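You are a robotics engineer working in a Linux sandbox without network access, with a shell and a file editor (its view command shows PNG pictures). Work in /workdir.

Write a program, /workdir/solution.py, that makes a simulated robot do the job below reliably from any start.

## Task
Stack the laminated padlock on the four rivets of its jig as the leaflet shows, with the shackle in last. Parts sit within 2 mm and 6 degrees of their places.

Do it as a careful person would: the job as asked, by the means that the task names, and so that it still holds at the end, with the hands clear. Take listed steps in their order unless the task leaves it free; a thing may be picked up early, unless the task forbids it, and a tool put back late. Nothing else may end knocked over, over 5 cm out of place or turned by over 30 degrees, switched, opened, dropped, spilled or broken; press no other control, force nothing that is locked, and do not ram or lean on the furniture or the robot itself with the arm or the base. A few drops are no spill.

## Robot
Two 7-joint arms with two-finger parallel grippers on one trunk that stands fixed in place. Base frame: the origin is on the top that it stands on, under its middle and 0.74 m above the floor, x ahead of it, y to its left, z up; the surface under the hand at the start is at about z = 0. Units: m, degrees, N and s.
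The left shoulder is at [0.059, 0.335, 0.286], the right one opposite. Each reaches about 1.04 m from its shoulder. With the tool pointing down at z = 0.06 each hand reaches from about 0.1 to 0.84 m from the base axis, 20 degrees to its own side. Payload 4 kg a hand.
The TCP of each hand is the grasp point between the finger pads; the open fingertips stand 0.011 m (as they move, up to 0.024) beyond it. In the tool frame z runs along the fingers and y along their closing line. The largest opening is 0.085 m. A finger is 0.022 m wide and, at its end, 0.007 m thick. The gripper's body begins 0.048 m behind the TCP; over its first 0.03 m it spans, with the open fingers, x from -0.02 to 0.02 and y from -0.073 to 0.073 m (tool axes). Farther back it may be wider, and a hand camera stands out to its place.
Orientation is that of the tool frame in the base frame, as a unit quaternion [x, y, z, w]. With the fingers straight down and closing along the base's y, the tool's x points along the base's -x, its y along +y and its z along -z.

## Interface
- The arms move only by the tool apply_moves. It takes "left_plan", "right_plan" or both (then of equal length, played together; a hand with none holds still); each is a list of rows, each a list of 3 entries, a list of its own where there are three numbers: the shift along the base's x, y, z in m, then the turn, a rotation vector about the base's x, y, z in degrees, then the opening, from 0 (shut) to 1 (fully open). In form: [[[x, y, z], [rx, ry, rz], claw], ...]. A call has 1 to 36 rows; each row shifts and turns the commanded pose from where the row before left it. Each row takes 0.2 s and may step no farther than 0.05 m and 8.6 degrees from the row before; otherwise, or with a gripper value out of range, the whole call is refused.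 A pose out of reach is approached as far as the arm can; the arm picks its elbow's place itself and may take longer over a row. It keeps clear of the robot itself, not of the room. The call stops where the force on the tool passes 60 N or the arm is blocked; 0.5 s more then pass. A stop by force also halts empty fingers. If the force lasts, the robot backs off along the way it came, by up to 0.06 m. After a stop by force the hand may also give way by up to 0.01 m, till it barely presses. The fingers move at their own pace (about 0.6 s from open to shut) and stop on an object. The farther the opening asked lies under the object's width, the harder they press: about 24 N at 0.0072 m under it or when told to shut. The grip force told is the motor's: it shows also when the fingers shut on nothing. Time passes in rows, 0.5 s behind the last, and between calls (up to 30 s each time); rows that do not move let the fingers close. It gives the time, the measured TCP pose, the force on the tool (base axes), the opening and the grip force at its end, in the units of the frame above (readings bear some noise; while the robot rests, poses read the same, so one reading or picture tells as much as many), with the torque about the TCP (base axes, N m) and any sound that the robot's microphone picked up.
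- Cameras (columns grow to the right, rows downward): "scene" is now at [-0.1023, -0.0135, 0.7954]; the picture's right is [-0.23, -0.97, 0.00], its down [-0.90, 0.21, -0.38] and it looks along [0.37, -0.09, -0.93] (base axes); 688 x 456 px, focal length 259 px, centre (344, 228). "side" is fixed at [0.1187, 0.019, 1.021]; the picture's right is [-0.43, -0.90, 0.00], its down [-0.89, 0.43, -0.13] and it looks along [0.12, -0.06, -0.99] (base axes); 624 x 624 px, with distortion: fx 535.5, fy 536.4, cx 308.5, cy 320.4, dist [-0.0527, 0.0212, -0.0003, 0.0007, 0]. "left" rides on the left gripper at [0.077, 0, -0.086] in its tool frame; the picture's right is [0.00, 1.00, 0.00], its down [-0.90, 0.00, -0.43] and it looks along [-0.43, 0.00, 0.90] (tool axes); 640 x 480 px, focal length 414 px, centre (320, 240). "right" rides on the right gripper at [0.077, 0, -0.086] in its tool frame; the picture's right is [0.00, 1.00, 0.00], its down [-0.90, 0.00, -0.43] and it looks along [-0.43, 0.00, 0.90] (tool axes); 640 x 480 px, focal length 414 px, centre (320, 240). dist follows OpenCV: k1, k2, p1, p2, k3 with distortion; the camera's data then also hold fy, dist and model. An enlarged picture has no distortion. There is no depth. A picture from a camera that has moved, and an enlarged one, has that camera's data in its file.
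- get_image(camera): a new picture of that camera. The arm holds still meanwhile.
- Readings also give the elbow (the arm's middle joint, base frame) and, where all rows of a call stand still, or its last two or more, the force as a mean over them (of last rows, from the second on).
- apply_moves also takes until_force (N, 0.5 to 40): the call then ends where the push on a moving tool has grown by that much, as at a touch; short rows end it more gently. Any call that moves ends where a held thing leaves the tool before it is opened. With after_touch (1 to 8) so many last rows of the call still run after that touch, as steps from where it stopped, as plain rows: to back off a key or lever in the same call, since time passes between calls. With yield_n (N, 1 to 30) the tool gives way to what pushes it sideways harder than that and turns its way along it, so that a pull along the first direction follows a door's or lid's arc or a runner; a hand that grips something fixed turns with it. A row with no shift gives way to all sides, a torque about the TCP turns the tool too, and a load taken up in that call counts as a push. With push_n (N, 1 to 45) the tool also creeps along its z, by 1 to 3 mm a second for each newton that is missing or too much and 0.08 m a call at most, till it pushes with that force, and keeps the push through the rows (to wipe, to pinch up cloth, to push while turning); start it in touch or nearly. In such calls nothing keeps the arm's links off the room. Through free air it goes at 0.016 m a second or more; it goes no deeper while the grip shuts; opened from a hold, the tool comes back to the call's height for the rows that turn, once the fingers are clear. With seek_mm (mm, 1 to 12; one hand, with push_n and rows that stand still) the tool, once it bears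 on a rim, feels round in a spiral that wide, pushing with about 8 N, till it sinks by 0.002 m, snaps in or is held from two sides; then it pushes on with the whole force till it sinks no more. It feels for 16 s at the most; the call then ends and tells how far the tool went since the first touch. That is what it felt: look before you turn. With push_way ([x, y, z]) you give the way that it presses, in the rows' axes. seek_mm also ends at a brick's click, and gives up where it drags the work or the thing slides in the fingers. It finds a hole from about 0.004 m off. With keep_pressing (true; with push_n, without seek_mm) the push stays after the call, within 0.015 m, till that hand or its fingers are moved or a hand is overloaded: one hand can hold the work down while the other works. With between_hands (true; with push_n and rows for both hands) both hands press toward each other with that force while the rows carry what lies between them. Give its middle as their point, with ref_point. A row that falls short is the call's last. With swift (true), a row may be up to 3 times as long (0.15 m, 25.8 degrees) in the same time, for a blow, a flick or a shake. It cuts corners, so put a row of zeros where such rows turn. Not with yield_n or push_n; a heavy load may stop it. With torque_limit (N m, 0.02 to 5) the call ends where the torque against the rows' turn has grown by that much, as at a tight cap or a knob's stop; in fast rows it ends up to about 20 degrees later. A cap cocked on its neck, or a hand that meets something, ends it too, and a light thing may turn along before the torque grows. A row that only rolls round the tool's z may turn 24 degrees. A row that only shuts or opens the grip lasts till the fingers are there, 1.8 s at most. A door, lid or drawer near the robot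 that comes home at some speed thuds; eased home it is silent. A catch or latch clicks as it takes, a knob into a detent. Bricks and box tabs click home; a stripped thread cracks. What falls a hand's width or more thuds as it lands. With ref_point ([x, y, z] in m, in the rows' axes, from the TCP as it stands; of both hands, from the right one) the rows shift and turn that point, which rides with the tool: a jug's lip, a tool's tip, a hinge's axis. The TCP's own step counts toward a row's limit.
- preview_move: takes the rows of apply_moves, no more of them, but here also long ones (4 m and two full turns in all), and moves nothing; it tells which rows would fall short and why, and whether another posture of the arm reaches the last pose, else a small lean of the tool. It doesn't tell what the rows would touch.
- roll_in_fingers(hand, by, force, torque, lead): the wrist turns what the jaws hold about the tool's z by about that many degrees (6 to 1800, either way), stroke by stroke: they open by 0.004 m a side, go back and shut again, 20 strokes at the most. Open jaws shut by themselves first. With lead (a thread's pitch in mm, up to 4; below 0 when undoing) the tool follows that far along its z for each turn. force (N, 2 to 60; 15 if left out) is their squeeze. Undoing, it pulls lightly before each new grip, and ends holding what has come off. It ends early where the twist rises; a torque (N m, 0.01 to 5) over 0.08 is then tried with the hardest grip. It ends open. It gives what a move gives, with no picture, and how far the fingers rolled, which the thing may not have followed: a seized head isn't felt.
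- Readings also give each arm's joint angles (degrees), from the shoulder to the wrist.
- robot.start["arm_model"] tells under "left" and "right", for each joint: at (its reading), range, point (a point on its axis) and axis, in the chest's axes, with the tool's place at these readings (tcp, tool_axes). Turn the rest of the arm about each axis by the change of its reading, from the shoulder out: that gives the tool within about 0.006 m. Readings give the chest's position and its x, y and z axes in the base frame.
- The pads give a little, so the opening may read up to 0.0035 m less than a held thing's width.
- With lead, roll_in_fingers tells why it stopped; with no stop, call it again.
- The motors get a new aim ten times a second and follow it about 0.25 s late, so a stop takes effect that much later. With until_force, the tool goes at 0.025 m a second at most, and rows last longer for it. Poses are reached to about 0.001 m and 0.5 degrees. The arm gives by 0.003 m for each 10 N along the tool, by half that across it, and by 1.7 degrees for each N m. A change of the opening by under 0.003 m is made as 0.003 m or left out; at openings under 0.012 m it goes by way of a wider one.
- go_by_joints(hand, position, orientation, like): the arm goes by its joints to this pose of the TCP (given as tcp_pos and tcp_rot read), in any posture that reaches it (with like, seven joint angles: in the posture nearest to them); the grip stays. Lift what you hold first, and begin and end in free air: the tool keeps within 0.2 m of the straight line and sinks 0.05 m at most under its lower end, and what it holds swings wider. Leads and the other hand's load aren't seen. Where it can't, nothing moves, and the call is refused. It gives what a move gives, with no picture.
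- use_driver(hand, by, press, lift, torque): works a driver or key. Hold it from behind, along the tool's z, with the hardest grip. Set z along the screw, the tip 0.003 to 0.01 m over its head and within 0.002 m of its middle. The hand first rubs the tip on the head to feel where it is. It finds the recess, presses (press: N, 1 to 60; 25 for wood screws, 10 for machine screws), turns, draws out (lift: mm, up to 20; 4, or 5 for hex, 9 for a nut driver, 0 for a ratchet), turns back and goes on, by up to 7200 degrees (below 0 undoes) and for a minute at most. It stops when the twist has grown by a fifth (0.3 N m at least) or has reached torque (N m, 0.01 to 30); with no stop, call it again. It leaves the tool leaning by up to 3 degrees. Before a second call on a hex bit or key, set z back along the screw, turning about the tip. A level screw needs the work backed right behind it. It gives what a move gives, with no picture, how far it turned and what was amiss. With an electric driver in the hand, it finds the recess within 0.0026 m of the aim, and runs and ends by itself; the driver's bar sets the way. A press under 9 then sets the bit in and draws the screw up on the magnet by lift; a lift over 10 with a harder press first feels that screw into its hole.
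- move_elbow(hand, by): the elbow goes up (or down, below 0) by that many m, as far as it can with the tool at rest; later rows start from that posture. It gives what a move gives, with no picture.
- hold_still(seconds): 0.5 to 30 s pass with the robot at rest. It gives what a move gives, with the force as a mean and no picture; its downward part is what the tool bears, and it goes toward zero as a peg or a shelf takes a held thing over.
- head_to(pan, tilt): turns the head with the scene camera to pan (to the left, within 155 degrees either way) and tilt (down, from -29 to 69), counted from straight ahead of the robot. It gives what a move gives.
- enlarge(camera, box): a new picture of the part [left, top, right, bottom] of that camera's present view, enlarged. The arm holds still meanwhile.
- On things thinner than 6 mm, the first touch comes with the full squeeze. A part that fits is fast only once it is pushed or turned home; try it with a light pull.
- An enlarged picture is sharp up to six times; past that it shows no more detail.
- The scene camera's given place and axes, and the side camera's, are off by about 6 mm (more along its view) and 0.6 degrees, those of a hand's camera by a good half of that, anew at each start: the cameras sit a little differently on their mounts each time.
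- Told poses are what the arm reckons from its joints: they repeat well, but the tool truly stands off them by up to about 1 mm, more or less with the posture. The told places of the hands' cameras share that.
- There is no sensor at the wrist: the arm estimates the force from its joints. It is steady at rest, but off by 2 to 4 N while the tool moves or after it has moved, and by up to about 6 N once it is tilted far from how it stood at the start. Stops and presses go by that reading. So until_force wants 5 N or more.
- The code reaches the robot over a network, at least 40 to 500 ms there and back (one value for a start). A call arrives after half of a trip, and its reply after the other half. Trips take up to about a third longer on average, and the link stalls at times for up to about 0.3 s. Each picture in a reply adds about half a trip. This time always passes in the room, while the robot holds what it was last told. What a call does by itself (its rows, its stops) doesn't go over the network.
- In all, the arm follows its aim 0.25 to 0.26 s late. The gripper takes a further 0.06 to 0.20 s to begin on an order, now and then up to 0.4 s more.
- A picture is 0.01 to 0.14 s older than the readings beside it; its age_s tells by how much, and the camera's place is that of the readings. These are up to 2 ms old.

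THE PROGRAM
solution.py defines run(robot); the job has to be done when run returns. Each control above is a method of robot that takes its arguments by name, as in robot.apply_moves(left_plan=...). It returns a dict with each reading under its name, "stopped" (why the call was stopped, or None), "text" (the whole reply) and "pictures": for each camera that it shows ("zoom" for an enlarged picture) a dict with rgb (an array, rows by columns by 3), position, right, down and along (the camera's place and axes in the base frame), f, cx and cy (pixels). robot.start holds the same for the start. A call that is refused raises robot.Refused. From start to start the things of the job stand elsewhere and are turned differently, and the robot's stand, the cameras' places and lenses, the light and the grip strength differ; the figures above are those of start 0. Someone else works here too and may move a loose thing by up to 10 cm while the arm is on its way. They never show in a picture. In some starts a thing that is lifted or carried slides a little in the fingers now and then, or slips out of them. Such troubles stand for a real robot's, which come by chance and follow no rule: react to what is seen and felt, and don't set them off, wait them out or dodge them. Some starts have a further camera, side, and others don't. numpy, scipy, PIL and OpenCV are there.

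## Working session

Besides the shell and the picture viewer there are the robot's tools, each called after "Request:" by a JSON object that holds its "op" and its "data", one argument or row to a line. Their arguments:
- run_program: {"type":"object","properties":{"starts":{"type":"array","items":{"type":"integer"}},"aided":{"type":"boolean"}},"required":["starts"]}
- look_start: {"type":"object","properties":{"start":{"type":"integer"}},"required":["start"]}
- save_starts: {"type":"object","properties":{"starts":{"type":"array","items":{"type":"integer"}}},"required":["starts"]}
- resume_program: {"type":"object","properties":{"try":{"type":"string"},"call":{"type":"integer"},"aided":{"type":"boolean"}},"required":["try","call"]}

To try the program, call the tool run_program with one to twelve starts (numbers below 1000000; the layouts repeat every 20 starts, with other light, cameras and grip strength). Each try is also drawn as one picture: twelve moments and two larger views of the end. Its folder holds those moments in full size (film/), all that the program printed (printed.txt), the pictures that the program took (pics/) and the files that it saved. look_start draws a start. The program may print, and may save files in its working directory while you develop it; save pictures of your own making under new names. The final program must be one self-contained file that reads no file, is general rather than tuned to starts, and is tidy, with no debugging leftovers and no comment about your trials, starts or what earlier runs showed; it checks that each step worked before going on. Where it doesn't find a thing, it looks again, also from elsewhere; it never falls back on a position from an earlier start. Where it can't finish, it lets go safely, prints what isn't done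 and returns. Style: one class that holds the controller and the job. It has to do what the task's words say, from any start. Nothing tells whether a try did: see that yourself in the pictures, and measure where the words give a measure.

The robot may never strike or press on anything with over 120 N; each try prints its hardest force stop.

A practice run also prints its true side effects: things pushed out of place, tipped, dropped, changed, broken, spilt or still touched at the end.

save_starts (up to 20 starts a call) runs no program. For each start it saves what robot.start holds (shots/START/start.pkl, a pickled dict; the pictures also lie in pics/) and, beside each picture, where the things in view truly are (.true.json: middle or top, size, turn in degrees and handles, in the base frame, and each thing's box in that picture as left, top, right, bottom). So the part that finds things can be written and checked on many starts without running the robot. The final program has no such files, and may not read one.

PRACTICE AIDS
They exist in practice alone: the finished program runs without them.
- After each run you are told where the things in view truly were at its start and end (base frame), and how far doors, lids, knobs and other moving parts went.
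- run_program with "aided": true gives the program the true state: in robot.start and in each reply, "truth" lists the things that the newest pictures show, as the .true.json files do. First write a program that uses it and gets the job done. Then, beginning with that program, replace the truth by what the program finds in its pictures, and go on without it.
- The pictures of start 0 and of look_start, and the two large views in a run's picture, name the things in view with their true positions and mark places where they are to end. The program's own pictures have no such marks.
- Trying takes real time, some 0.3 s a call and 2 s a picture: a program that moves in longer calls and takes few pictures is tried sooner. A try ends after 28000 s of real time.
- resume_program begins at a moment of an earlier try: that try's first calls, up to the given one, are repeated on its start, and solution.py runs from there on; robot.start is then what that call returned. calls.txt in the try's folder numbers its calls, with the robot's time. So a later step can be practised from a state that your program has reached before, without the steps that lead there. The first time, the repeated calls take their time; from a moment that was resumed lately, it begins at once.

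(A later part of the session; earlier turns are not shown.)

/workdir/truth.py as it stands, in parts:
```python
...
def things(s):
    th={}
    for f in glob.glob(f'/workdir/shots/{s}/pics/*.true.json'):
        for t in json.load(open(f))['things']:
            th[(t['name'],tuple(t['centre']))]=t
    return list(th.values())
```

```bash
cd /workdir && sed -n 420,800p src/main.py
```

```text
    def insert(self, plan, held):
        """Line the held part up over the rivets, lower it and let go; failing that, take it back."""
        hand, on_jig = plan.hand, inv(self.jig) @ plan.goal
        rise = shift(z=RIVET_TOP + 8 - on_jig[2, 3])
        self.travel(hand, rise @ plan.goal @ inv(held), 35)
        for aside in ((0, 0), (0, 0), (-1, 0), (1, 0), (0, 1), (0, -1), (-2, 0), (2, 0)):
            held = self.line_up(plan, held, rise @ on_jig)
            if held is None:
                break
            seated = self.jig @ on_jig @ inv(held)
            landed = self.lower(plan, shift(*seated[:2, :2] @ aside) @ seated, on_jig[2, 3])
            if landed:
                self.set_jaws(hand, plan.grip.width + 5)
            self.move(hand, [shift(z=(rise @ seated - self.aim[hand])[2, 3]) @ self.aim[hand]], 10)
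            if landed:
                return
        if self.holds(hand, plan.grip):
            self.set_down(plan, inv(self.grasp(plan.part, plan.grip)) @ plan.part.pose, plan.part.pose)

    def line_up(self, plan, held, on_jig):
        """Bring the held part to a pose on the jig by sight; gives its pose in the tool, or None."""
        hand = plan.hand
        for _ in range(4):
            held = self.measure(hand, plan.part.kind, held) if self.holds(hand, plan.grip) else None
            if held is None:
                return None
            there = self.jig @ on_jig @ inv(held)
            if norm(gap(there, self.tool[hand])) < 3:
                break
            self.move(hand, [there], 10)
        return held

    def lower(self, plan, seated, seat):
        """Go down till the part or the fingertips land; tells whether that was low enough."""
        hand = plan.hand
        tips = carry(seated, skin(fingers(plan.grip.width)))[:, 2].min() - self.jig[2, 3]
        left_over = max(self.stack_top() - tips, 0)
        mouth = RIVET_TOP if plan.part.kind in LAYERS else max(self.stack_top(), seat + 7)
        ways = [(RIVET_TOP + 4 - seat, 2), (mouth + 2 - seat, 4), (left_over - 3, 2)]
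        for force in (TOUCH, 2 * TOUCH, 2 * TOUCH):
            before = self.tool[hand][2, 3] - seated[2, 3]
            heights, steps = zip(*[way for way in ways if way[0] < before] or ways[-1:])
            self.move(hand, [shift(z=height) @ seated for height in heights], steps, force)
            height = self.tool[hand][2, 3] - seated[2, 3]
            if not self.holds(hand, plan.grip):
                break
            if height < left_over + 2.8:
                return True
            if force > TOUCH and before - height < 1.5:
                break
        return False

    def confirm(self, plan):
        """Look whether the part sits on its seat."""
        hand, (kind, seat) = plan.hand, STEPS[self.done]
        self.set_jaws(hand, plan.grip.width + 5)
        goal = self.jig @ shift(z=seat)
        cloud = np.vstack([carry(goal, skin(SHAPES[kind])), carry(self.jig, skin(stack(self.done)[0] + PINS))])
        picture = self.look(hand, cloud, 6)
        screens = [self.own_fingers(hand), (PINS, self.jig)]
        guesses = [shift(z=z) @ goal for z in (0, 2, -2, 4, -4, 7)]
        pose, score = self.locate(picture, SHAPES[kind], guesses, 1.6, (1, 1, 4, 3, 3, 3),
                                  screens + [self.stack_screen()])
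        # A picture tells less about the distance along its line of sight than across it.
        sight = unit(self.middle(Part(kind, goal)) - picture.pose[:3, 3])
        error = gap(pose, goal)
        along, across = abs(error[:3] @ sight), norm(np.cross(error[:3], sight))
        if score < .35 or along > (2.3 if kind in PLATES else 6) or across > 2 or norm(error[3:]) > 6:
            return False
        if kind in LAYERS:
            self.place_jig(pose @ shift(z=-seat))
        return True

    def set_down(self, plan, held, pose):
        """Put the held part down away from the jig."""
        hand, there = plan.hand, pose @ inv(held)
        self.travel(hand, shift(z=30) @ there, 35)
        self.move(hand, [shift(z=8) @ there, shift(z=-3) @ there], (5, 1.5), TOUCH)
        self.let_go(hand, self.wide(plan.grip))
        self.loose.append(Part(plan.part.kind, pose))

    def stack_top(self):
        return stack(self.done)[1]

    def forget(self, part):
        self.loose = [other for other in self.loose if other is not part]

    # ----------------------------------------------------------------- planning

    def choose(self, kind, seat):
        """The cheapest plan that touches nothing and that the arm can follow."""
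        plans = [plan for part in self.loose if part.kind == kind for plan in self.plans(part, seat)]
        plans.sort(key=lambda plan: plan.cost)
        clear = []
        for plan in plans:
            if len(clear) >= 30 or (len(clear) >= 12 and plan.cost > clear[0].cost + 8):
                break
            crowding = self.crowding(plan)
            if crowding < np.inf:
                clear.append(plan._replace(cost=plan.cost + crowding))
        for plan in sorted(clear, key=lambda plan: plan.cost):
            self.change_to(plan.hand)
            if self.in_reach(plan):
                return plan
        return None

    def plans(self, part, seat):
        """Yield the ways to take a part to its seat, or to stand it up where it lies."""
        hold, lying = HOLDS[part.kind], abs(part.pose[2, 2]) < .7
        preferred = next(iter(hold.widths.values()))
        spot = shift(*self.middle(part)[:2], self.lowest(part))
        for (line, width), flip, tilt in product(hold.widths.items(), (0, 180), TILTS):
            grip = Grip(line + flip, width, tilt)
            if abs((part.pose @ turn('z', line))[2, 0]) > .4:
                continue
            grasp = self.grasp(part, grip)
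            turns = np.arange(0, 360, 90) - line if part.kind == 'core' else (0, 180)
            goals = [(self.jig @ shift(z=seat) @ turn('z', angle), True) for angle in turns]
            goals += [(spot @ turn('z', angle), False) for angle in range(0, 360, 45) if lying]
            for hand in SIDES:
                taking = (max(self.strain(hand, grasp), self.strain(hand, self.hover(grasp)))
                          + 3 * (hand != self.working) + 3 * (width != preferred)
                          + 2 * self.setbacks[hand, grip] + abs(tilt) / 5)
                for goal, final in goals if taking < np.inf else ():
                    there = goal @ inv(part.pose) @ grasp
                    lean = np.degrees(np.arccos(np.clip(-there[2, 2], -1, 1)))
                    rolls = [self.polar(hand, pose)[3] for pose in (self.aim[hand], grasp, there)]
                    cost = (taking + self.strain(hand, there) + lean / 5 + 10 * (not final)
                            + np.abs(np.diff(rolls)).sum() / 120)
                    if lean < 60 and cost < np.inf:
                        yield Plan(cost, hand, part, grip, goal, final)

    def grasp(self, part, grip):
        """The tool pose that makes this grip on a part."""
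        hold = HOLDS[part.kind]
        point = carry(part.pose, (0, 0, hold.height))
        closing = (part.pose @ turn('z', grip.direction))[:3, 0]
        ahead = unit(np.cross(closing, (0, 0, 1)))
        frame = shift(*point)
        frame[:3, :3] = np.c_[ahead, closing, np.cross(ahead, closing)]
        lowest = self.lowest(part)
        floor = LEVELS[1] if lowest > LEVELS[2] - 3 else lowest
        depth = min(hold.depth, point[2] - floor - abs(closing[2]) * (grip.width / 2 + 7))
        # Set the lowest corner of the pads that deep, with their overlap centred on the point.
        sin, cos = np.sin(np.radians(abs(grip.tilt))), np.cos(np.radians(grip.tilt))
        behind = max(depth, 1) * sin / cos
        overlap = min(max(depth, 1) / max(sin * cos, 1e-6), 22 / cos)
        along = (11 * cos + behind - overlap / 2) * np.sign(grip.tilt)
        return frame @ shift(along, 0, 11 * sin - depth) @ turn('y', 180 - grip.tilt) @ shift(z=-tip(grip.width))

    @staticmethod
    def hover(grasp):
        return grasp @ shift(z=-70)

    @staticmethod
    def wide(grip):
        return min(grip.width + 11, FULL_OPENING)

    @staticmethod
    def lowest(part):
        return carry(part.pose, skin(SHAPES[part.kind]))[:, 2].min()

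    @staticmethod
    def middle(part):
        points = skin(SHAPES[part.kind])
        return carry(part.pose, (points.min(0) + points.max(0)) / 2)

    def crowding(self, plan):
        """A cost for how near a plan takes the hand to other things; infinite if it touches."""
        grasp = self.grasp(plan.part, plan.grip)
        there = plan.goal @ inv(plan.part.pose) @ grasp
        tips = carry(there, skin(fingers(plan.grip.width)))[:, 2].min()
        there = shift(z=max((self.stack_top() if plan.final else plan.goal[2, 3]) - tips, 0)) @ there
        poses = [(grasp @ shift(z=-back), self.wide(plan.grip)) for back in (0, 25, 50, 70)]
        poses += [(there, plan.grip.width + 5), (shift(z=25) @ there, plan.grip.width + 5)]
        room, cost = np.inf, 0
        for pose, opening in poses:
            room = min(room, self.clearance(pose, opening, plan.part))
            if room < .5:
                return np.inf
            cost = max(cost, 6 * (distance(COLUMNS, carry(pose, skin(gripper_body(opening), 15.))).min() < 5))
        return cost + max(5 - room, 0)

    def clearance(self, pose, opening, but=None):
        """The room between the hand and everything known, less a margin for the large things."""
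        over_jig = norm(pose[:2, 3] - self.jig[:2, 3]) < 45
        things = [carry(self.jig, skin(PINS if over_jig else SHAPES['jig'] + self.stack_screen()[0]))]
        for part in self.loose:
            if part is not but:
                things.append(carry(part.pose, skin(SHAPES[part.kind])))
            if part.kind == 'shackle' and part.pose[2, 2] > .9:
                things.append(carry(part.pose, skin(SHACKLE_BLOCK)))
        room = distance(fingers(opening) + gripper_body(opening), carry(inv(pose), np.vstack(things))).min()
        return min(room, self.headroom(pose, opening))

    def headroom(self, pose, opening):
        """The room left by the table, the leaflet and the bounds of the workplace."""
        body = carry(pose, skin(gripper_body(opening), 15.))
        room = [body[:, 2].min() - 22, 665 - np.abs(body[:, 1]).max()]
        if self.jig is not None:
            room.append(self.jig[0, 3] + 325 - body[:, 0].max())
        if self.leaflet is not None:
            points = np.vstack([body, carry(pose, skin(fingers(opening), 15.))])
            room.append(distance(LEAFLET, carry(inv(self.leaflet), points)).min() - 10)
        return min(room)

    def in_reach(self, plan):
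        """Ask the arm whether it can follow a plan from where it stands."""
        hand, grasp = plan.hand, self.grasp(plan.part, plan.grip)
        there = plan.goal @ inv(plan.part.pose) @ grasp
        poses = self.route(hand, self.aim[hand], self.hover(grasp)) + [grasp] + self.route(hand, grasp, there)
        try:
            reply = self.robot.preview_move(**{hand + '_plan': self.rows(hand, poses, 1e4, 90)})
        except self.robot.Refused:
            return False
        return 'every row is in reach' in reply['text']

    # ---------------------------------------------------------- arms and fingers

    def read(self, reply):
        for hand in SIDES:
            self.tool[hand] = shift(*np.multiply(reply[hand + '_tcp_pos'], 1000))
            self.tool[hand][:3, :3] = Rotation.from_quat(reply[hand + '_tcp_rot']).as_matrix()
            self.opening[hand] = reply[hand + '_opening'] * 1000
            self.joints[hand] = np.array(reply[hand + '_joint angles'])

    def rows(self, hand, poses, steps, swing=8.):
        rows = []
        for start, end, step in zip([self.aim[hand]] + poses, poses, np.broadcast_to(steps, len(poses))):
            way = gap(end, start)
            count = int(max(norm(way[:3]) / step, norm(way[3:]) / swing)) + 1
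            row = [(way[:3] / count / 1000).tolist(), (way[3:] / count).tolist(),
                   float(self.asked[hand] / FULL_OPENING)]
            rows += [row] * count
        return rows

    def move(self, hand, poses, steps=45., touch=None):
        """Go through poses, by at most so many mm a row; tells whether the hand arrived."""
        rows = self.rows(hand, poses, steps)
        options = {'until_force': touch} if touch else {}
        for first in range(0, len(rows), 36):
            reply = self.robot.apply_moves(**{hand + '_plan': rows[first:first + 36]}, **options)
            self.read(reply)
            if reply['stopped']:
                break
        miss = gap(self.tool[hand], poses[-1])
        arrived = not reply['stopped'] and norm(miss) < 3
        self.aim[hand] = nudge(poses[-1], miss / 2) if arrived else self.tool[hand]
        return arrived

    def feel(self, hand, poses, steps):
        """Go through poses unless something is in the way; tells whether the hand got there."""
        for _ in range(2):
            self.move(hand, poses, steps, TOUCH)
            if norm(gap(self.tool[hand], poses[-1])[:3]) < 2:
                return True
            poses, steps = poses[-1:], steps[-1:]
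        return False

    def set_jaws(self, hand, opening):
        """Bring empty fingers to an opening."""
        for _ in range(3):
            self.asked[hand] = opening
            if abs(self.opening[hand] - opening) < 2:
                return
            self.move(hand, [self.aim[hand]] * 2)
        if abs(self.opening[hand] - opening) > 3.5:
            raise RuntimeError(f'the {hand} fingers do not follow')

    def squeeze(self, hand, opening):
        self.asked[hand] = max(opening, 0)
        self.move(hand, [self.aim[hand]] * 3)

    def holds(self, hand, grip):
        return abs(self.opening[hand] - grip.width) < 3.5

    def let_go(self, hand, opening):
        """Open the fingers and draw them away along their length."""
        self.set_jaws(hand, opening)
        self.move(hand, [self.aim[hand] @ shift(z=-45)], 12)

    @staticmethod
    def posture(hand, pose):
        """The joint angles that reach a pose with the elbow up; the left arm mirrors the right."""
        mirror = np.diag([1., -SIDES[hand], 1.])
        x, y, z = mirror @ (carry(pose, (0, 0, -WRIST)) - SHOULDERS[hand])
        far = np.clip(norm((x, y, z)), UPPER_ARM - FOREARM + 1, UPPER_ARM + FOREARM - .1)
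        bearing, lift, bend = np.degrees([
            np.arctan2(y, x),
            np.arctan2(np.hypot(x, y), z) - np.arccos((far ** 2 + UPPER_ARM ** 2 - FOREARM ** 2) / (2 * far * UPPER_ARM)),
            np.arccos((far ** 2 - UPPER_ARM ** 2 - FOREARM ** 2) / (2 * UPPER_ARM * FOREARM))])
        wrist = turn('ZY', (bearing, lift + bend))[:3, :3].T @ mirror @ pose[:3, :3] @ mirror
        twist = np.degrees(np.arctan(wrist[1, 2] / (wrist[0, 2] or 1e-9)))
        rest = turn('z', -twist)[:3, :3] @ wrist
        flex, roll = np.degrees([np.arctan2(rest[0, 2], rest[2, 2]), np.arctan2(rest[1, 0], rest[1, 1])])
        return np.array([bearing, lift, 0, bend, -twist, flex, -roll % 360 - 180])

    def strain(self, hand, pose):
        """A cost for how near a pose takes the joints to their ends; infinite beyond them."""
        joints = self.posture(hand, pose)
        room = np.minimum(joints - JOINT_RANGE[0], JOINT_RANGE[1] - joints)
        return 3 * np.maximum(1 - room / JOINT_EASE, 0).sum() if room.min() > 0 else np.inf

    @staticmethod
    def polar(hand, pose):
        """A pose as the wrist's range and bearing, the TCP's height, and yaw, roll and tilt."""
        x, y, _ = carry(pose, (0, 0, -WRIST)) - SHOULDERS[hand]
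        bearing = np.degrees(np.arctan2(y, x))
        yaw, roll, tilt = Rotation.from_matrix((pose @ DOWN)[:3, :3]).as_euler('ZXY', degrees=True)
        yaw = bearing + SIDES[hand] * (SIDES[hand] * (yaw - bearing) % 360)
        return np.array([np.hypot(x, y), bearing, pose[2, 3], yaw, roll, tilt])

    @staticmethod
    def from_polar(hand, polar):
        pose, bearing = shift(z=polar[2]) @ turn('ZXY', polar[3:]) @ DOWN, np.radians(polar[1])
        wrist = SHOULDERS[hand][:2] + polar[0] * np.array([np.cos(bearing), np.sin(bearing)])
        pose[:2, 3] = wrist + WRIST * pose[:2, 2]
        return pose

    def route(self, hand, start, end):
        """Poses that lead up, round the shoulder without winding the wrist, and down."""
        options = []
        for height, reach in product((TRAVEL_HEIGHT, 220, 300), (1000, 400, 300)):
            first, last = self.polar(hand, start), self.polar(hand, end)
            first[2], last[2] = max(first[2], height), max(last[2], height)
            count = int(np.abs((last - first) / (100, 12, 100, 30, 20, 20)).max()) + 2
            way = np.linspace(first, last, count)
            way[:, 0] = np.minimum(way[:, 0], reach)
            poses = [self.from_polar(hand, polar) for polar in (first, *way, last)]
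            room = min(self.headroom(pose, 60) for pose in poses[1:-1])
            options.append((room, poses[1:-1] if reach == 1000 else poses))
            if room > 0:
                break
        return max(options, key=lambda option: option[0])[1] + [end]

    def travel(self, hand, pose, step=45.):
        return self.move(hand, self.route(hand, self.aim[hand], pose), step)

    def straighten(self, hand, pose):
        """Go to a pose by the joints, so as to end with the elbow up and the wrist unwound."""
        try:
            self.read(self.robot.go_by_joints(
                hand=hand, position=(pose[:3, 3] / 1000).tolist(),
                orientation=Rotation.from_matrix(pose[:3, :3]).as_quat().tolist(),
                like=self.posture(hand, pose).tolist()))
        except self.robot.Refused:
            return False
        self.aim[hand] = self.tool[hand]
        return True

    def change_to(self, hand):
        """Park the hand at work, unless it is this one."""
        if self.working not in (None, hand):
            side = SIDES[self.working]
            place = self.from_polar(self.working, (320, 52 * side, TRAVEL_HEIGHT, 110 * side, 0, 0))
            if not self.travel(self.working, place):
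                self.travel(self.working, place)
        self.working = hand

    # ----------------------------------------------------------- finding things

    def missing(self):
        wanted = Counter(kind for kind, _ in STEPS[self.done:]) + Counter(jig=self.jig is None)
        return wanted - Counter(part.kind for part in self.loose)

    def find_missing(self, kind):
        """Look from more and more places till the jig and a part of this kind are known."""
        for x, y, height in ((350, 330, 450), (350, 90, 450), (270, 200, 380), (420, 200, 380),
                             (420, 420, 380), (300, 0, 380), (300, 450, 380)):
            for hand in sorted(SIDES, key=lambda hand: hand != self.working):
                if self.jig is not None and any(part.kind == kind for part in self.loose):
                    return
                self.scan_from(hand, x, y * SIDES[hand], height)
        if self.jig is None or all(part.kind != kind for part in self.loose):
            raise RuntimeError('the jig was not found' if self.jig is None else f'no {kind} was found')

    def search_round(self, point):
        """Look for what is missing from above and round a point."""
        for x, y, height in ((0, 0, 330), (60, 70, 380), (-40, -70, 380)):
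            if self.missing():
                self.scan_from(self.working, point[0] + x, point[1] + y, height)
```

```bash
cd /workdir && sed -n 800,1161p src/main.py; cat src/dev.py; cat rp.py; cat tr.sh; cat ed.py
```

```text
                self.scan_from(self.working, point[0] + x, point[1] + y, height)

    def view(self, hand, x, y, height=450.):
        """The easiest tool pose whose camera looks down on a point of the table."""
        options = []
        for yaw, slant in product(range(-15, 136, 15), (0, 12, 25)):
            camera = turn('ZY', (yaw * SIDES[hand], 25.5 - slant)) @ DOWN @ MOUNT
            camera[:3, 3] = (x, y, 0) - height * camera[:3, 2]
            pose = camera @ inv(MOUNT)
            cost = self.strain(hand, pose) + slant / 3 + abs(yaw) / 30
            options.append((cost, pose))
        options.sort(key=lambda option: option[0])
        return next((pose for cost, pose in options
                     if cost < np.inf and self.headroom(pose, FULL_OPENING) > 0), None)

    def scan_from(self, hand, x, y, height):
        pose = self.view(hand, x, y, height)
        if pose is not None:
            self.change_to(hand)
            self.set_jaws(hand, FULL_OPENING)
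            self.travel(hand, pose)
            self.scan(hand)

    def scan(self, hand):
        """Add to what is known whatever missing things the hand's camera shows."""
        picture = self.look(hand)
        if len(self.mount_errors[hand]) < 2:
            self.calibrate(hand, picture)
            picture = picture._replace(pose=self.tool[hand] @ self.mount(hand))
        own = self.cover(picture, [carry(self.tool[hand], skin((piece,), 15.))
                                   for piece in fingers(self.opening[hand])], 12)
        colours = self.colours(picture.rgb, ~own)
        self.find_leaflet(picture, colours['white'] & ~own)
        for look in LOOKS:
            failures = 0
            for guesses in self.candidates(picture, look, colours[look.colour], own):
                failures += not self.identify(hand, look.kinds, guesses)
                if failures == 4:
                    break

    def known(self):
        return self.loose + [Part('jig', self.jig)] * (self.jig is not None)

    def candidates(self, picture, look, mask, own):
        """While a thing of this look is missing, yield guesses for each place where it may lie."""
        if not set(look.kinds) & set(self.missing()):
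            return
        clouds = [carry(part.pose, skin(SHAPES[part.kind])) for part in self.known()]
        clouds += [skin((column._replace(top=200),), 15.) for column in COLUMNS]
        if self.leaflet is not None:
            clouds.append(carry(self.leaflet, skin(LEAFLET, 15.)))
        for spot, yaw in self.spots(picture, mask & ~own & ~self.cover(picture, clouds, 3), look):
            parts = [Part(look.kinds[0], turn('z', yaw) @ rest) for rest in look.rests]
            guesses = [shift(*spot[:2] - self.middle(part)[:2], LEVELS[1] - self.lowest(part)) @ part.pose
                       for part in parts]
            cloud = carry(guesses[0], skin(SHAPES[look.kinds[0]]))
            pixels = self.project(picture, cloud)
            whole = pixels.min() > 0 and (pixels < own.shape[::-1]).all()
            if whole and (self.cover(picture, [cloud], 0) & own).sum() < 200:
                yield guesses
            if not set(look.kinds) & set(self.missing()):
                return

    @staticmethod
    def colours(rgb, valid):
        """Masks of the colours that matter, judged against the green table."""
        logs = np.log(cv2.GaussianBlur(rgb.astype(np.float32), (0, 0), .8) + 4)
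        redness = (logs[..., 0] - logs[..., 1])[valid]
        logs -= np.median(logs[valid][redness <= np.percentile(redness, 25)], axis=0)
        red, yellow, light = logs[..., 0] - logs[..., 1], logs[..., 1] - logs[..., 2], logs.mean(2)
        grey = (yellow - .73 * red < -.11) & (red < .3) & (yellow > -.4)
        golden = (yellow - red > .1) & (red > .07)
        return {'blue': yellow < -.4, 'red': red > .65, 'yellow': golden, 'grey': grey,
                'metal': grey | golden | ((light > .45) & (red < .25)),
                'white': (red > .05) & (red < .25) & (yellow < .1) & (light > 0)}

    def cover(self, picture, clouds, grow):
        """The mask of a picture that clouds of points cover, grown by some pixels."""
        mask = np.zeros(picture.rgb.shape[:2], np.uint8)
        for cloud in clouds:
            hull = cv2.convexHull(np.clip(self.project(picture, cloud), -5e3, 5e3).astype(np.int32))
            cv2.fillConvexPoly(mask, hull, 1)
        return cv2.dilate(mask, np.ones((2 * grow + 1,) * 2, np.uint8)) > 0

    def from_above(self, picture, mask, height):
        """A mask cast on a level plane over the workplace, and that plane's points."""
        x, y = np.meshgrid(np.arange(100, 630, 1.5), np.arange(-580, 580, 1.5), indexing='ij')
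        points = np.dstack([x, y, np.full_like(x, height)])
        pixels = self.project(picture, points).astype(np.float32)
        return cv2.remap(mask.astype(np.float32), pixels, None, cv2.INTER_LINEAR), points

    def find_leaflet(self, picture, white):
        """Place the leaflet by the lower edge of the large white sheet."""
        seen, points = self.from_above(picture, white, 0)
        sheet = cv2.morphologyEx((seen > .5).astype(np.uint8), cv2.MORPH_CLOSE, np.ones((3, 3)))
        _, labels, sizes, middles = cv2.connectedComponentsWithStats(sheet)
        large = [i for i in range(1, len(sizes)) if points[labels == i][:, 0].max() > 600
                 and sizes[i, cv2.CC_STAT_AREA] > 600 and abs(points[0, int(middles[i, 0]), 1]) < 450]
        if not large:
            return
        self.paper = np.vstack([self.paper, points[np.isin(labels, large)][:, :2]])
        fronts = []
        for yaw in np.arange(-15, 15.1, .5):
            x, y = (self.paper @ turn('z', yaw)[:2, :2]).T
            front = np.percentile(x, .1)
            fronts.append((np.count_nonzero(x < front + 6), yaw, front, y[x < front + 10]))
        _, yaw, front, y = max(fronts, key=lambda option: option[0])
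        self.leaflet = turn('z', yaw) @ shift(front, (y.min() + y.max()) / 2) @ turn('y', -LEAFLET_SLOPE)

    def spots(self, picture, mask, look):
        """Yield the places and yaws at which a mask is most like the footprint of a thing."""
        seen, points = self.from_above(picture, mask, look.height)
        part = Part(look.kinds[0], look.rests[0])
        middle = self.middle(part)
        axis = np.arange(-54, 55) * 1.5
        grid = np.stack(np.meshgrid(axis, axis, indexing='ij'), -1)
        cloud = carry(part.pose, skin(SHAPES[part.kind]))
        column = np.linspace(cloud[:, 2].min(), cloud[:, 2].max(), 25)
        away = np.min([distance(SHAPES[part.kind], carry(inv(part.pose), np.dstack(
            [grid + middle[:2], np.full(grid.shape[:2], z)]))) for z in column], axis=0)
        margin = min(3 + np.ptp(column) / 3, 10)
        inside, round_it = away < .3, (away > margin) & (away < margin + 5)
        footprint = (inside / inside.sum() - round_it / round_it.sum()).astype(np.float32)
        yaws = np.arange(0, 180 if part.pose[2, 2] > .9 else 360, 10)
        scores = np.array([cv2.filter2D(seen, -1, cv2.warpAffine(
            footprint, cv2.getRotationMatrix2D((54, 54), float(yaw), 1), footprint.shape)) for yaw in yaws])
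        best, apart = scores.max(0), np.ptp(cloud[:, :2], axis=0).min() * .5 + 15
        while best.max() > .35:
            row, col = np.unravel_index(best.argmax(), best.shape)
            yield points[row, col], yaws[scores[:, row, col].argmax()]
            best[norm(points - points[row, col], axis=2) < apart] = 0

    def identify(self, hand, kinds, guesses):
        """Take a close look where a thing may lie, and note it; tells whether one is there."""
        cloud = np.vstack([carry(guess, skin(SHAPES[kinds[0]])) for guess in guesses])
        part, score = self.recognise(self.look(hand, cloud, 14), kinds, guesses, [])
        if score < .38 or any(norm(self.middle(part) - self.middle(other)) < 12 for other in self.known()):
            return False
        if part.kind == 'jig':
            self.jig = part.pose
        else:
            self.loose.append(part)
        return True

    def inspect(self, hand, part):
        """Measure a part anew from close by; gives None if it is not there."""
        picture = self.look(hand, carry(part.pose, skin(SHAPES[part.kind])), 20)
        pivot = shift(*self.middle(part))
        guesses = [shift(z=z) @ pivot @ turn('z', yaw) @ inv(pivot) @ part.pose
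                   for z, yaw in product((0, -8, 8), (0, -5, 5))]
        kinds = PLATES if part.kind in PLATES else (part.kind,)
        part, score = self.recognise(picture, kinds, guesses, [self.own_fingers(hand)])
        return part if score > .45 else None

    def recognise(self, picture, kinds, guesses, screens):
        """The part, of one of these kinds and near a guess, that fits a picture best, and its score."""
        kind, shape = kinds[0], plate() if kinds == PLATES else SHAPES[kinds[0]]
        # Most likely it rests squarely on one of the levels.
        squared = [self.squared(Part(kind, guess)) for guess in guesses]
        pose, _ = self.locate(picture, shape, squared, 12, (8, 8, 8, .05, .05, 8), screens)
        ray = self.middle(Part(kind, pose)) - picture.pose[:3, 3]
        rested = [shift(*ray * (level - self.lowest(Part(kind, pose))) / ray[2]) @ pose
                  for level in (LEVELS[:1] if kind == 'jig' else LEVELS)]
        pose, score = max((self.fit(picture, shape, guess, (5, 5, .15, .05, .05, 5), screens)
                           for guess in rested), key=lambda fit: fit[1])
        if score < .75 and kind != 'jig':
            pivot = shift(*self.middle(Part(kind, pose)))
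            leans = [nudge(pivot, np.r_[0, 0, 0, x, y, 0]) @ inv(pivot) @ pose
                     for x, y in product((0, -10, 10, -20, 20), repeat=2)]
            leaning, merit = self.locate(picture, shape, leans + guesses[:9], 5, (8, 8, 8, 6, 6, 6), screens)
            if merit > score + .12:
                pose, score = leaning, merit
        if kinds == PLATES:
            likeness, kind = max((self.likeness(picture, kind, pose), kind) for kind in PLATES)
            score *= np.clip(likeness / .6, .5, 1)
        return Part(kind, pose), score

    def squared(self, part):
        """A part's pose, turned about its middle so that its most upright axis is plumb."""
        up = part.pose[:3, np.abs(part.pose[2, :3]).argmax()]
        rotation = Rotation.align_vectors([(0, 0, np.sign(up[2]))], [up])[0]
        pivot = shift(*self.middle(part))
        return nudge(pivot, np.r_[0, 0, 0, rotation.as_rotvec(degrees=True)]) @ inv(pivot) @ part.pose

    def likeness(self, picture, kind, pose):
        """How well the holes of a kind of plate match where its face shows another colour."""
        x, y = np.meshgrid(np.arange(-22., 23), np.arange(-12., 13))
        face = np.dstack([x, y, np.full_like(x, 4)])
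        pixels = self.project(picture, carry(pose, face)).astype(np.float32)
        logs = np.log(cv2.remap(picture.rgb, pixels, None, cv2.INTER_LINEAR) + 8.)
        unlike = np.sqrt(norm(logs - (logs[0] + logs[-1]) / 2, axis=2))
        hole = distance(SHAPES[kind], face - (0, 0, 2)) > 0
        return (unlike[hole].mean() - unlike[~hole].mean()) * hole.std() / (unlike.std() + 1e-6)

    # --------------------------------------------------------- measuring things

    def mount(self, hand):
        return nudge(MOUNT, np.mean(self.mount_errors[hand] or [np.zeros(6)], axis=0))

    def calibrate(self, hand, picture):
        """Measure where the camera truly sits from how it sees the finger pads."""
        pose, score = self.locate(picture._replace(pose=MOUNT), pad_edges(self.opening[hand]),
                                  [shift(z=z) for z in range(-12, 13, 3)], 12, (10, 10, 10, 1, 1, 1))
        if score > .7:
            self.mount_errors[hand].append(gap(inv(pose) @ MOUNT, MOUNT))

    def measure(self, hand, kind, held):
        """Measure the jig and the held part in one picture; gives the part's pose in the tool."""
        cloud = np.vstack([carry(self.tool[hand] @ held, skin(SHAPES[kind])),
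                           carry(self.jig, skin(SHAPES['jig']))])
        picture = self.look(hand, cloud, 6)
        near = picture._replace(pose=self.mount(hand))
        screens = [(fingers(self.opening[hand]), np.eye(4))]
        pivot = shift(*carry(held, (0, 0, HOLDS[kind].height)))
        best = (None, .5)
        for pitches in ((0,), (-8, 8, -16, 16, -25, 25, -35, 35)):
            guesses = [shift(z=z) @ pivot @ turn('y', pitch) @ inv(pivot) @ held
                       for z, pitch in product((0, -4, 4), pitches)]
            found = self.locate(near, SHAPES[kind], guesses, 7, (4, 2, 4, 1.5, 5, 1.5), screens)
            best = max(best, found, key=lambda fit: fit[1])
            if best[1] > .75:
                break
        held = best[0]
        if held is not None:
            screens = [self.own_fingers(hand), (SHAPES[kind], self.tool[hand] @ held)]
            pose, score = self.locate(picture, stack(self.done)[0] + PINS, [self.jig], 5,
                                      (3, 3, .2, .05, .05, 1), screens)
            if score > .3:
                self.place_jig(pose)
        return held

    def place_jig(self, pose):
        self.jig = shift(*pose[:3, 3]) @ turn('z', np.degrees(np.arctan2(pose[1, 0], pose[0, 0])))

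    def own_fingers(self, hand):
        return fingers(self.opening[hand]), self.tool[hand]

    def stack_screen(self):
        """What is stacked so far, a little shrunk, as a shape and its pose."""
        return (Prism(0, 0, 32, 17, 4, 0, self.stack_top() - 1.3),), self.jig

    def look(self, hand, points=None, margin=0.):
        """A picture from a hand's camera, enlarged on some points if they are given."""
        if points is None:
            reply = self.robot.get_image(camera=hand)
        else:
            start = self.robot.start['pictures'][hand]
            whole = Picture(None, self.tool[hand] @ self.mount(hand), start['f'],
                            np.array([start['cx'], start['cy']]), None)
            pixels, size = self.project(whole, points), np.array(start['rgb'].shape[1::-1])
            spread = np.ptp(pixels, axis=0) + 2 * margin * self.scale(whole, points.mean(0))
            half = size / 2 * np.clip((spread / size).max(), 1 / 6, 1)
            middle = np.clip((pixels.min(0) + pixels.max(0)) / 2, half, size - half)
            box = np.r_[np.ceil(middle - half), np.floor(middle + half)]
            reply = self.robot.enlarge(camera=hand, box=box.astype(int).tolist())
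        shot = reply['pictures'][hand if points is None else 'zoom']
        told = shift(*np.multiply(shot['position'], 1000))
        told[:3, :3] = Rotation.from_matrix(np.c_[shot['right'], shot['down'], shot['along']]).as_matrix()
        self.tool[hand] = told @ inv(MOUNT)
        return Picture(shot['rgb'], self.tool[hand] @ self.mount(hand), shot['f'],
                       np.array([shot['cx'], shot['cy']]) - .5, {})

    # ------------------------------------------------ fitting shapes to pictures

    @staticmethod
    def project(picture, points):
        local = carry(inv(picture.pose), points)
        return picture.focal * local[..., :2] / np.maximum(local[..., 2:], 1) + picture.centre

    @staticmethod
    def scale(picture, point):
        """Pixels to the mm at a point."""
        return picture.focal / norm(point - picture.pose[:3, 3])

    @staticmethod
    def visible_edges(picture, shape, pose, screens):
        """The edges of a shape that neither it nor the screens (shape, pose) hide."""
        eye = picture.pose[:3, 3]
        points, tangents = edges(shape, carry(inv(pose), eye))
        seen = ~hidden(points, carry(inv(pose), eye), shape, -.45, 75)
        for screen, place in screens:
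            seen &= ~hidden(carry(inv(place) @ pose, points), carry(inv(place), eye), screen, .6, 170)
        return points[seen], tangents[seen]

    def edge_pixels(self, picture, pose, points, tangents):
        """Where edge points fall in a picture, and the directions across them."""
        pixels = self.project(picture, carry(pose, points))
        along = unit(self.project(picture, carry(pose, points + .1 * tangents)) - pixels)
        return pixels, np.c_[-along[:, 1], along[:, 0]]

    @staticmethod
    def contrast(picture, blur, pixels, across):
        """How strong an edge of the given direction is at each pixel, against the grain."""
        blur = max(round(2 * blur) / 2, 1)
        if blur not in picture.slopes:
            dy, dx = np.gradient(cv2.GaussianBlur(picture.rgb.astype(np.float32), (0, 0), blur), axis=(0, 1))
            tensor = np.dstack([(dx * dx).sum(2), (dx * dy).sum(2), (dy * dy).sum(2)])
            picture.slopes[blur] = tensor / (np.median(tensor[..., 0] + tensor[..., 2]) + .02)
        xx, xy, yy = cv2.split(cv2.remap(picture.slopes[blur], pixels.astype(np.float32), None, cv2.INTER_LINEAR))
        x, y = across[:, :1], across[:, 1:]
        power = np.maximum(xx * x * x + 2 * xy * x * y + yy * y * y, 0)
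        return np.maximum(np.sqrt(power) - .7 * np.sqrt(np.maximum(xx + yy - power, 0)), 0)

    def locate(self, picture, shape, guesses, reach, doubt, screens=()):
        """Slide each guess over the picture, fit the likeliest; gives the best pose and score."""
        axis = np.arange(-int(reach / .8), int(reach / .8) + 1) * .8
        slides = np.stack(np.meshgrid(axis, axis), -1).reshape(-1, 2)
        ranked = []
        for guess in guesses:
            points, tangents = self.visible_edges(picture, shape, guess, screens)
            if len(points) > 20:
                every = len(points) // 100 + 1
                pixels, across = self.edge_pixels(picture, guess, points[::every], tangents[::every])
                scale = self.scale(picture, guess[:3, 3])
                strength = self.contrast(picture, .5 * scale, pixels[:, None] + scale * slides, across)
                merit = (strength / (strength + 4)).mean(0)
                ranked.append((merit.max(), shift(*picture.pose[:3, :2] @ slides[merit.argmax()]) @ guess))
        ranked.sort(key=lambda option: -option[0])
        fits = [self.fit(picture, shape, guess, doubt, screens) for _, guess in ranked[:2 + len(ranked) // 8]]
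        return max(fits, key=lambda fit: fit[1], default=(guesses[0], 0))

    def fit(self, picture, shape, guess, doubt, screens):
        """Draw a guess, uncertain by doubt on each axis, onto the edges in a picture.

        Gives the pose, and as its score the share of the modelled edges that were found.
        """
        pose, firmness = guess, np.array(doubt, float) ** -2
        for index, reach in enumerate((2, 1.4, 1, .7, .7, .5, .5)):
            if index in (0, 3):
                points, tangents = self.visible_edges(picture, shape, pose, screens)
                if len(points) < 20:
                    return guess, 0
            scale = self.scale(picture, pose[:3, 3])
            pixels, across = self.edge_pixels(picture, pose, points, tangents)
            offsets, weights = self.nearest_edges(picture, pixels, across, reach, scale)
            effect = np.transpose([
                ((self.project(picture, carry(nudge(pose, .01 * axis), points)) - pixels) * across).sum(1)
                for axis in np.eye(6)]) / (.01 * scale)
            step = np.zeros(6)
            for _ in range(4):
                trust = weights / (1 + ((offsets - effect @ step) / (.3 * reach)) ** 2) ** 2 / .4 ** 2
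                step = np.linalg.solve(effect.T @ (effect * trust[:, None]) + np.diag(firmness),
                                       effect.T @ (trust * offsets) + firmness * gap(guess, pose))
            pose = nudge(pose, step)
        return pose, (weights * np.exp(-((offsets - effect @ step) / .35) ** 2)).mean()

    def nearest_edges(self, picture, pixels, across, reach, scale):
        """How many mm across each pixel the likeliest edge lies, and how clear it is."""
        line = np.linspace(-1, 1, 25) * (reach * scale + 1.5)
        strength = self.contrast(picture, scale * min(.2, reach / 3),
                                 pixels[:, None] + across[:, None] * line[:, None], across)
        before, at, after = strength[:, :-2], strength[:, 1:-1], strength[:, 2:]
        merit = (at >= before) * (at > after) * np.sqrt(at) * np.exp(-1.5 * (line[1:-1] / line[-1]) ** 2)
        best = np.arange(len(merit)), merit.argmax(1)
        before, at, after = before[best], at[best], after[best]
        between = np.clip(.5 * (before - after) / np.minimum(before - 2 * at + after, -1e-6), -.5, .5)
        offsets = (line[1:-1][best[1]] + (line[1] - line[0]) * between) / scale
        return offsets, np.clip((at - 1) / 3, 0, 1) * (merit[best] > 0)


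def run(robot):
    PadlockJob(robot).run()


# ---- development tracing (not part of the final program)
import pickle as _pk, time as _time
np.set_printoptions(precision=1, suppress=True, linewidth=200)
_log = open('trace.txt', 'w'); _n = [0]
def _p(*a): print(*a, file=_log, flush=True)
def _ps(T):
    if T is None: return 'None'
    return str(np.r_[T[:3, 3], Rotation.from_matrix(T[:3, :3]).as_euler('ZYX', degrees=True)])
def _wrap(name, after):
    f = getattr(PadlockJob, name)
    def g(self, *a, **k):
        r = f(self, *a, **k); after(self, r, *a, **k); return r
    setattr(PadlockJob, name, g)
_read = PadlockJob.read
def _rd(self, reply):
    self._r = reply; _read(self, reply)
PadlockJob.read = _rd
def _look(self, pic, hand, points=None, margin=0):
    _n[0] += 1; self._pic = _n[0]
    st = {k: v for k, v in self.__dict__.items() if k not in ('robot', '_r', 'paper')}
    st['loose'] = [tuple(p) for p in self.loose]; st['setbacks'] = Counter()
    cv2.imwrite(f'p{_n[0]:03d}.png', pic.rgb[:, :, ::-1])
    _pk.dump(dict(pose=pic.pose, focal=pic.focal, centre=pic.centre, hand=hand, state=st, calls=[]), open(f'p{_n[0]:03d}.pkl', 'wb'))
_wrap('look', _look)
def _loc(self, r, picture, shape, guesses, reach, doubt, screens=()):
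    kind = next((k for k, v in SHAPES.items() if v is shape), 'pads' if isinstance(shape[0], Line) else 'plain')
    f = f'p{self._pic:03d}.pkl'; d = _pk.load(open(f, 'rb'))
    d['calls'].append(dict(kind=kind, cam=picture.pose, guesses=guesses, reach=reach, doubt=doubt, screens=[([tuple(p[:8]) + (tuple(map(tuple, p.holes)),) if isinstance(p, Prism) else tuple(p) for p in s], T) for s, T in screens], result=r))
    _pk.dump(d, open(f, 'wb'))
    _p(f'      locate p{self._pic} {kind} {r[1]:.2f} {_ps(r[0])} d0 {gap(r[0], guesses[0])}')
_wrap('locate', _loc)
_wrap('recognise', lambda s, r, *a: _p(f'    recognise p{s._pic} {r[0].kind} {r[1]:.2f} {_ps(r[0].pose)}'))
_wrap('scan', lambda s, r, h: _p(f'  scan {h} {s.tool[h][:3, 3]} missing {dict(s.missing())} leaflet {_ps(s.leaflet)} mount {np.array(s.mount_errors[h]).round(2).tolist()}'))
_wrap('in_reach', lambda s, r, p: _p(f'  plan {p.part.kind} {p.part.pose[:3, 3]} {p.hand} {tuple(p.grip)} cost {p.cost:.1f} final {p.final} yaw {s.polar(p.hand, s.grasp(p.part, p.grip))[3]:.0f}>{s.polar(p.hand, p.goal @ inv(p.part.pose) @ s.grasp(p.part, p.grip))[3]:.0f} ok {r}'))
def _mv(s, r, h, poses, steps=45, touch=None):
    q = s._r
    if not r or touch or q.get('sound'):
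        _p(f'    move {h} t={q["clock"]} {"ok" if r else "SHORT"} {gap(s.tool[h], poses[-1])} F {q[h + "_ft_force"]} w {s.opening[h]:.1f} {(q["stopped"] or "")[:110]} {q.get("sound") or ""} {"" if r or touch else s.joints[h]}')
_wrap('move', _mv)
for _name in ('pick', 'measure'): _wrap(_name, lambda s, r, *a, _name=_name: _p(f'  {_name} {_ps(r)} w {s.opening[s.working]:.1f} jig {_ps(s.jig)}'))
for _name in ('lower', 'insert', 'confirm', 'set_down', 'straighten'): _wrap(_name, lambda s, r, *a, _name=_name: _p(f'  {_name} {r}'))
def _add(s, r, kind, seat):
    _p(f'ADD {kind} {seat} {r} t={s._r["clock"]} cpu={_time.process_time():.0f}')
    if not r: print('retry', kind, seat, end='; ')
_wrap('add', _add)

_rec = PadlockJob.recognise
def _rec2(self, picture, kinds, guesses, screens):
    r = _rec(self, picture, kinds, guesses, screens)
    f = f'p{self._pic:03d}.pkl'; d = _pk.load(open(f, 'rb'))
    d['rec'] = dict(kinds=kinds, guesses=guesses, screens=d['calls'][0]['screens'])
    d['calls'] = [dict(d['calls'][0], kind=r[0].kind, result=(r[0].pose, r[1]))]
    _pk.dump(d, open(f, 'wb'))
    return r
PadlockJob.recognise = _rec2

_sq = PadlockJob.squeeze
def _sq2(self, hand, opening):
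    _sq(self, hand, opening); self._t0 = self._r['clock']; self._at = self.tool[hand][:3, 3].copy(); _p(f'    squeeze t={self._t0} w {self.opening[hand]:.1f} force {self._r[hand + "_grip_force"]}')
PadlockJob.squeeze = _sq2
def _mv2(s, r, h, poses, steps=45, touch=None):
    if 'left the tool' in (s._r['stopped'] or ''):
        m = f'LOST {STEPS[s.done][0]} after {s._r["clock"] - s._t0:.1f}s, moved {s.tool[h][:3, 3] - s._at}, to jig {s.tool[h][:3, 3] - s.jig[:3, 3]}'
        _p(m); print(m)
_wrap('move', _mv2)
def _tr(self, pic, hand, points=None, margin=0):
    pass
"""offline replay helpers"""
import sys,pickle,cv2,numpy as np,importlib
sys.path.insert(0,'/workdir/src')
import main as M
from main import *
np.set_printoptions(precision=2,suppress=True,linewidth=200)
def ps(T): return np.r_[T[:3,3],Rotation.from_matrix(T[:3,:3]).as_euler('ZYX',degrees=True)]
def load(run,n):
    d=pickle.load(open(f'{run}/p{n:03d}.pkl','rb'))
    rgb=cv2.imread(f'{run}/p{n:03d}.png')[:,:,::-1].copy()
    job=PadlockJob.__new__(PadlockJob); job.__dict__.update(d['state'])
    job.loose=[Part(*p) for p in job.loose]; job.paper=np.empty((0,2))
    return job,Picture(rgb,d['pose'],d['focal'],d['centre'],{}),d
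def unscreen(sc):
    out=[]
    for s,T in sc:
        out.append((tuple(Prism(*p[:8],tuple(Prism(*h) for h in p[8])) if len(p)==9 else Bow(*p) for p in s),T))
    return out
def draw(job,pic,shape,pose,screens=(),img=None,col=(0,255,0)):
    img=pic.rgb[:,:,::-1].copy() if img is None else img
    p,t=job.visible_edges(pic,shape,pose,screens)
    for u in job.project(pic,carry(pose,p)):
        cv2.circle(img,tuple(int(round(v)) for v in u),1,col,-1)
    return img
def show(run,ns,out='/tmp/o.png',cols=3,w=520):
    ims=[]
    for n in ns:
        job,pic,d=load(run,n); img=pic.rgb[:,:,::-1].copy(); best={}
        for c in d['calls']:
            k='plate' if c['kind'] in PLATES else c['kind']
            if k not in best or c['result'][1]>best[k]['result'][1]: best[k]=c
        txt=f'p{n}'
        for i,c in enumerate(best.values()):
            if c['kind']=='pads': continue
            draw(job,pic._replace(pose=c['cam']),SHAPES[c['kind']],c['result'][0],unscreen(c['screens']),img,[(0,255,0),(255,0,255),(0,255,255)][i%3])
            txt+=f" {c['kind']} {c['result'][1]:.2f}"
        cv2.putText(img,txt,(5,22),0,.7,(255,255,255),4);cv2.putText(img,txt,(5,22),0,.7,(0,0,0),2)
        ims.append(cv2.resize(img,(w,w*3//4),interpolation=cv2.INTER_AREA))
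    cols=min(cols,len(ims))
    while len(ims)%cols: ims.append(0*ims[0])
    cv2.imwrite(out,np.vstack([np.hstack(ims[i:i+cols]) for i in range(0,len(ims),cols)]))
if __name__=='__main__':
    show(sys.argv[1],[int(a) for a in sys.argv[2:]])
# compact trace view
cut -c1-${2:-170} $1/trace.txt | grep -v "locate" | sed 's/  */ /g; s/stopped in row \([0-9]*\).*the force on the tool changed.*/touch row \1/'
"""tiny editing helpers for src/main.py"""
s=open('/workdir/src/main.py').read()
def rep(a,b,n=1):
    global s
    assert s.count(a)==n,(s.count(a),a)
    s=s.replace(a,b)
def cut(a,b,new):
    global s
    assert s.count(a)==1,(s.count(a),a)
    i=s.index(a); j=s.index(b,i)
    s=s[:i]+new+s[j:]
def save():
    open('/workdir/src/main.py','w').write(s)
```

```bash
cd /workdir && ls runs | tail -30; ls shots | tr '\n' ' '; cat truth.py; cat mont.py; python3 -c "
import truth
for t in truth.things(19): print(t)
" | cut -c1-220
```

```text
007_start0
008_start0
009_start6
010_start6
011_start6
012_start20
012_start21
013_start24
013_start27
013_start32
013_start34
013_start35
013_start38
013_start39
013_start40
014_start25
014_start44
014_start58
015_start0
016_start0
017_start0
017_start1
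017_start2
017_start3
018_start10
018_start4
018_start5
018_start7
018_start8
018_start9
0 1 10 11 12 13 14 15 16 17 18 19 2 3 4 5 6 7 8 9 import json,glob,pickle,numpy as np
def things(s):
    th={}
    for f in glob.glob(f'/workdir/shots/{s}/pics/*.true.json'):
        for t in json.load(open(f))['things']:
            th[(t['name'],tuple(t['centre']))]=t
    return list(th.values())
import cv2,numpy as np,sys
def mont(fs,out,cols=3,w=640,h=480):
    ims=[cv2.resize(cv2.imread(f) if isinstance(f,str) else f,(w,h),interpolation=cv2.INTER_AREA) for f in fs]
    while len(ims)%cols: ims.append(np.zeros((h,w,3),np.uint8))
    cv2.imwrite(out,np.vstack([np.hstack(ims[i:i+cols]) for i in range(0,len(ims),cols)]))
if __name__=='__main__':
    mont(sys.argv[4:],sys.argv[1],int(sys.argv[2]),int(sys.argv[3]),int(sys.argv[3])*3//4)
{'name': 'blue bumper', 'centre': [0.182, -0.19, 0.021], 'size': [0.07, 0.04, 0.007], 'yaw': -96.0, 'tilt': 0, 'foot_top_z': [0.017, 0.024]}
{'name': 'silver body plate', 'centre': [0.182, 0.12, 0.019], 'size': [0.064, 0.034, 0.004], 'yaw': -92.0, 'tilt': 0, 'foot_top_z': [0.017, 0.021]}
{'name': 'silver body plate', 'centre': [0.329, 0.21, 0.019], 'size': [0.064, 0.034, 0.004], 'yaw': -92.0, 'tilt': 0, 'foot_top_z': [0.017, 0.021], 'box': [278, 16, 356, 63]}
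{'name': 'silver body plate', 'centre': [0.188, 0.308, 0.019], 'size': [0.064, 0.034, 0.004], 'yaw': -92.0, 'tilt': 0, 'foot_top_z': [0.017, 0.021]}
{'name': 'silver body plate', 'centre': [0.254, 0.118, 0.019], 'size': [0.064, 0.034, 0.004], 'yaw': -92.0, 'tilt': 0, 'foot_top_z': [0.017, 0.021]}
{'name': 'silver body plate', 'centre': [0.257, 0.212, 0.019], 'size': [0.064, 0.034, 0.004], 'yaw': -92.0, 'tilt': 0, 'foot_top_z': [0.017, 0.021]}
{'name': 'black window plate', 'centre': [0.326, 0.116, 0.019], 'size': [0.064, 0.034, 0.004], 'yaw': -92.0, 'tilt': 0, 'foot_top_z': [0.017, 0.021], 'box': [164, 13, 244, 60]}
{'name': 'black window plate', 'centre': [0.259, 0.306, 0.019], 'size': [0.064, 0.034, 0.004], 'yaw': -92.0, 'tilt': 0, 'foot_top_z': [0.017, 0.021]}
{'name': 'black window plate', 'centre': [0.254, -0.197, 0.019], 'size': [0.064, 0.034, 0.004], 'yaw': -96.0, 'tilt': 0, 'foot_top_z': [0.017, 0.021]}
{'name': 'gold top plate', 'centre': [0.185, 0.214, 0.019], 'size': [0.064, 0.034, 0.004], 'yaw': -92.0, 'tilt': 0, 'foot_top_z': [0.017, 0.021]}
{'name': 'gold top plate', 'centre': [0.331, 0.304, 0.019], 'size': [0.064, 0.034, 0.004], 'yaw': -92.0, 'tilt': 0, 'foot_top_z': [0.017, 0.021], 'box': [389, 20, 469, 66]}
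{'name': 'brass lock core', 'centre': [0.34, -0.358, 0.008], 'size': [0.016, 0.016, 0.034], 'yaw': -8.0, 'tilt': 90, 'foot_top_z': [-0.003, 0.019]}
{'name': 'red locking bar', 'centre': [0.245, -0.285, 0.015], 'size': [0.027, 0.011, 0.012], 'yaw': -96.0, 'tilt': 0, 'foot_top_z': [0.009, 0.021]}
{'name': 'loose shackle', 'centre': [0.322, -0.24, 0.045], 'size': [0.05, 0.01, 0.073], 'yaw': -96.0, 'tilt': 0, 'foot_top_z': [0.009, 0.082]}
{'name': 'laminated padlock leaflet', 'centre': [0.52, -0.035, 0.133], 'size': [0.42, 0.193, 0.265], 'yaw': -92.0, 'tilt': 0, 'foot_top_z': [0.0, 0.265], 'box': [0, 149, 288, 480]}
{'name': 'plate board', 'centre': [0.257, 0.212, 0.009], 'size': [0.264, 0.23, 0.017], 'yaw': -92.0, 'tilt': 0, 'foot_top_z': [0.0, 0.017], 'box': [159, 0, 476, 97]}
```

View /workdir/start0/pics/000_side.png

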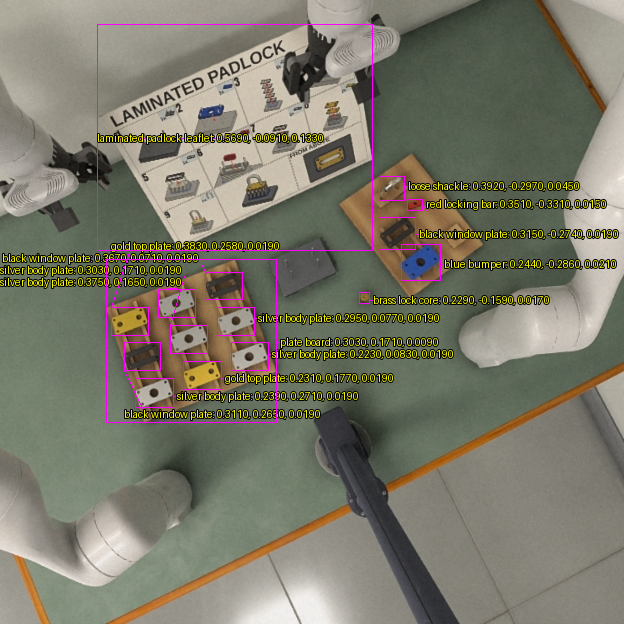

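```bash
cd /workdir && sh tr.sh runs/018_start5 150 | grep -n -A60 "ADD body plate 39 True" | cut -c1-170 | head -90
```

```text
101:ADD body plate 39 True t=209.2 cpu=16
102- plan core [ 452.1 -466.4 -0. ] right (240, 16, 0) cost 1.3 final True yaw -211>-270 ok True
103- recognise p52 core 0.90 [ 451.6 -464.4 -0. 4.1 0. -0. ]
104- move right t=219.9 ok [-0.1 -0.1 -0.2 0.1 0.1 -0.2] F [0.1, -1.7, 0.8] w 26.8 
105- squeeze t=221.5 w 15.9 force 34.0
106- pick [ -0. 0. 43.7 -30. -0. -180. ] w 15.9 jig [ 332.5 -131.4 -1. 89.9 0. 0. ]
107- move right t=226.0 SHORT [ 63.1 -74.2 26.1 -0.2 -0.2 18.1] F [1.4, -0.1, 0.3] w 5.6 stopped in row 14 (right hand): the held thing left the to
108-LOST core after 4.5s, moved [-55.8 258.9 101.5], to jig [ 63.1 -74.2 145.9]
109- insert None
110- recognise p54 core 0.78 [ 306.1 -248. 7.9 63.6 0. 90. ]
111- scan right [ 417.6 -228.4 221. ] missing {} leaflet [464.3 -99.2 0. 4.5 -63. 0. ] mount [[-3.65, 0.93, 8.14, -0.24, 0.35, 0.2], [-3.7, 0.84
112-ADD core 16 False t=235.5 cpu=17
113-ADD core 16 False t=235.5 cpu=17
114-ADD core 16 False t=235.5 cpu=17
115-ADD core 16 False t=235.5 cpu=17
116-ADD core 16 False t=235.5 cpu=17
117-ADD core 16 False t=235.5 cpu=17
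118-ADD core 16 False t=235.5 cpu=17
119-ADD core 16 False t=235.5 cpu=17
120-ADD core 16 False t=235.5 cpu=18
121-ADD core 16 False t=235.5 cpu=18
122-ADD core 16 False t=235.5 cpu=18
123-ADD core 16 False t=235.5 cpu=18
```

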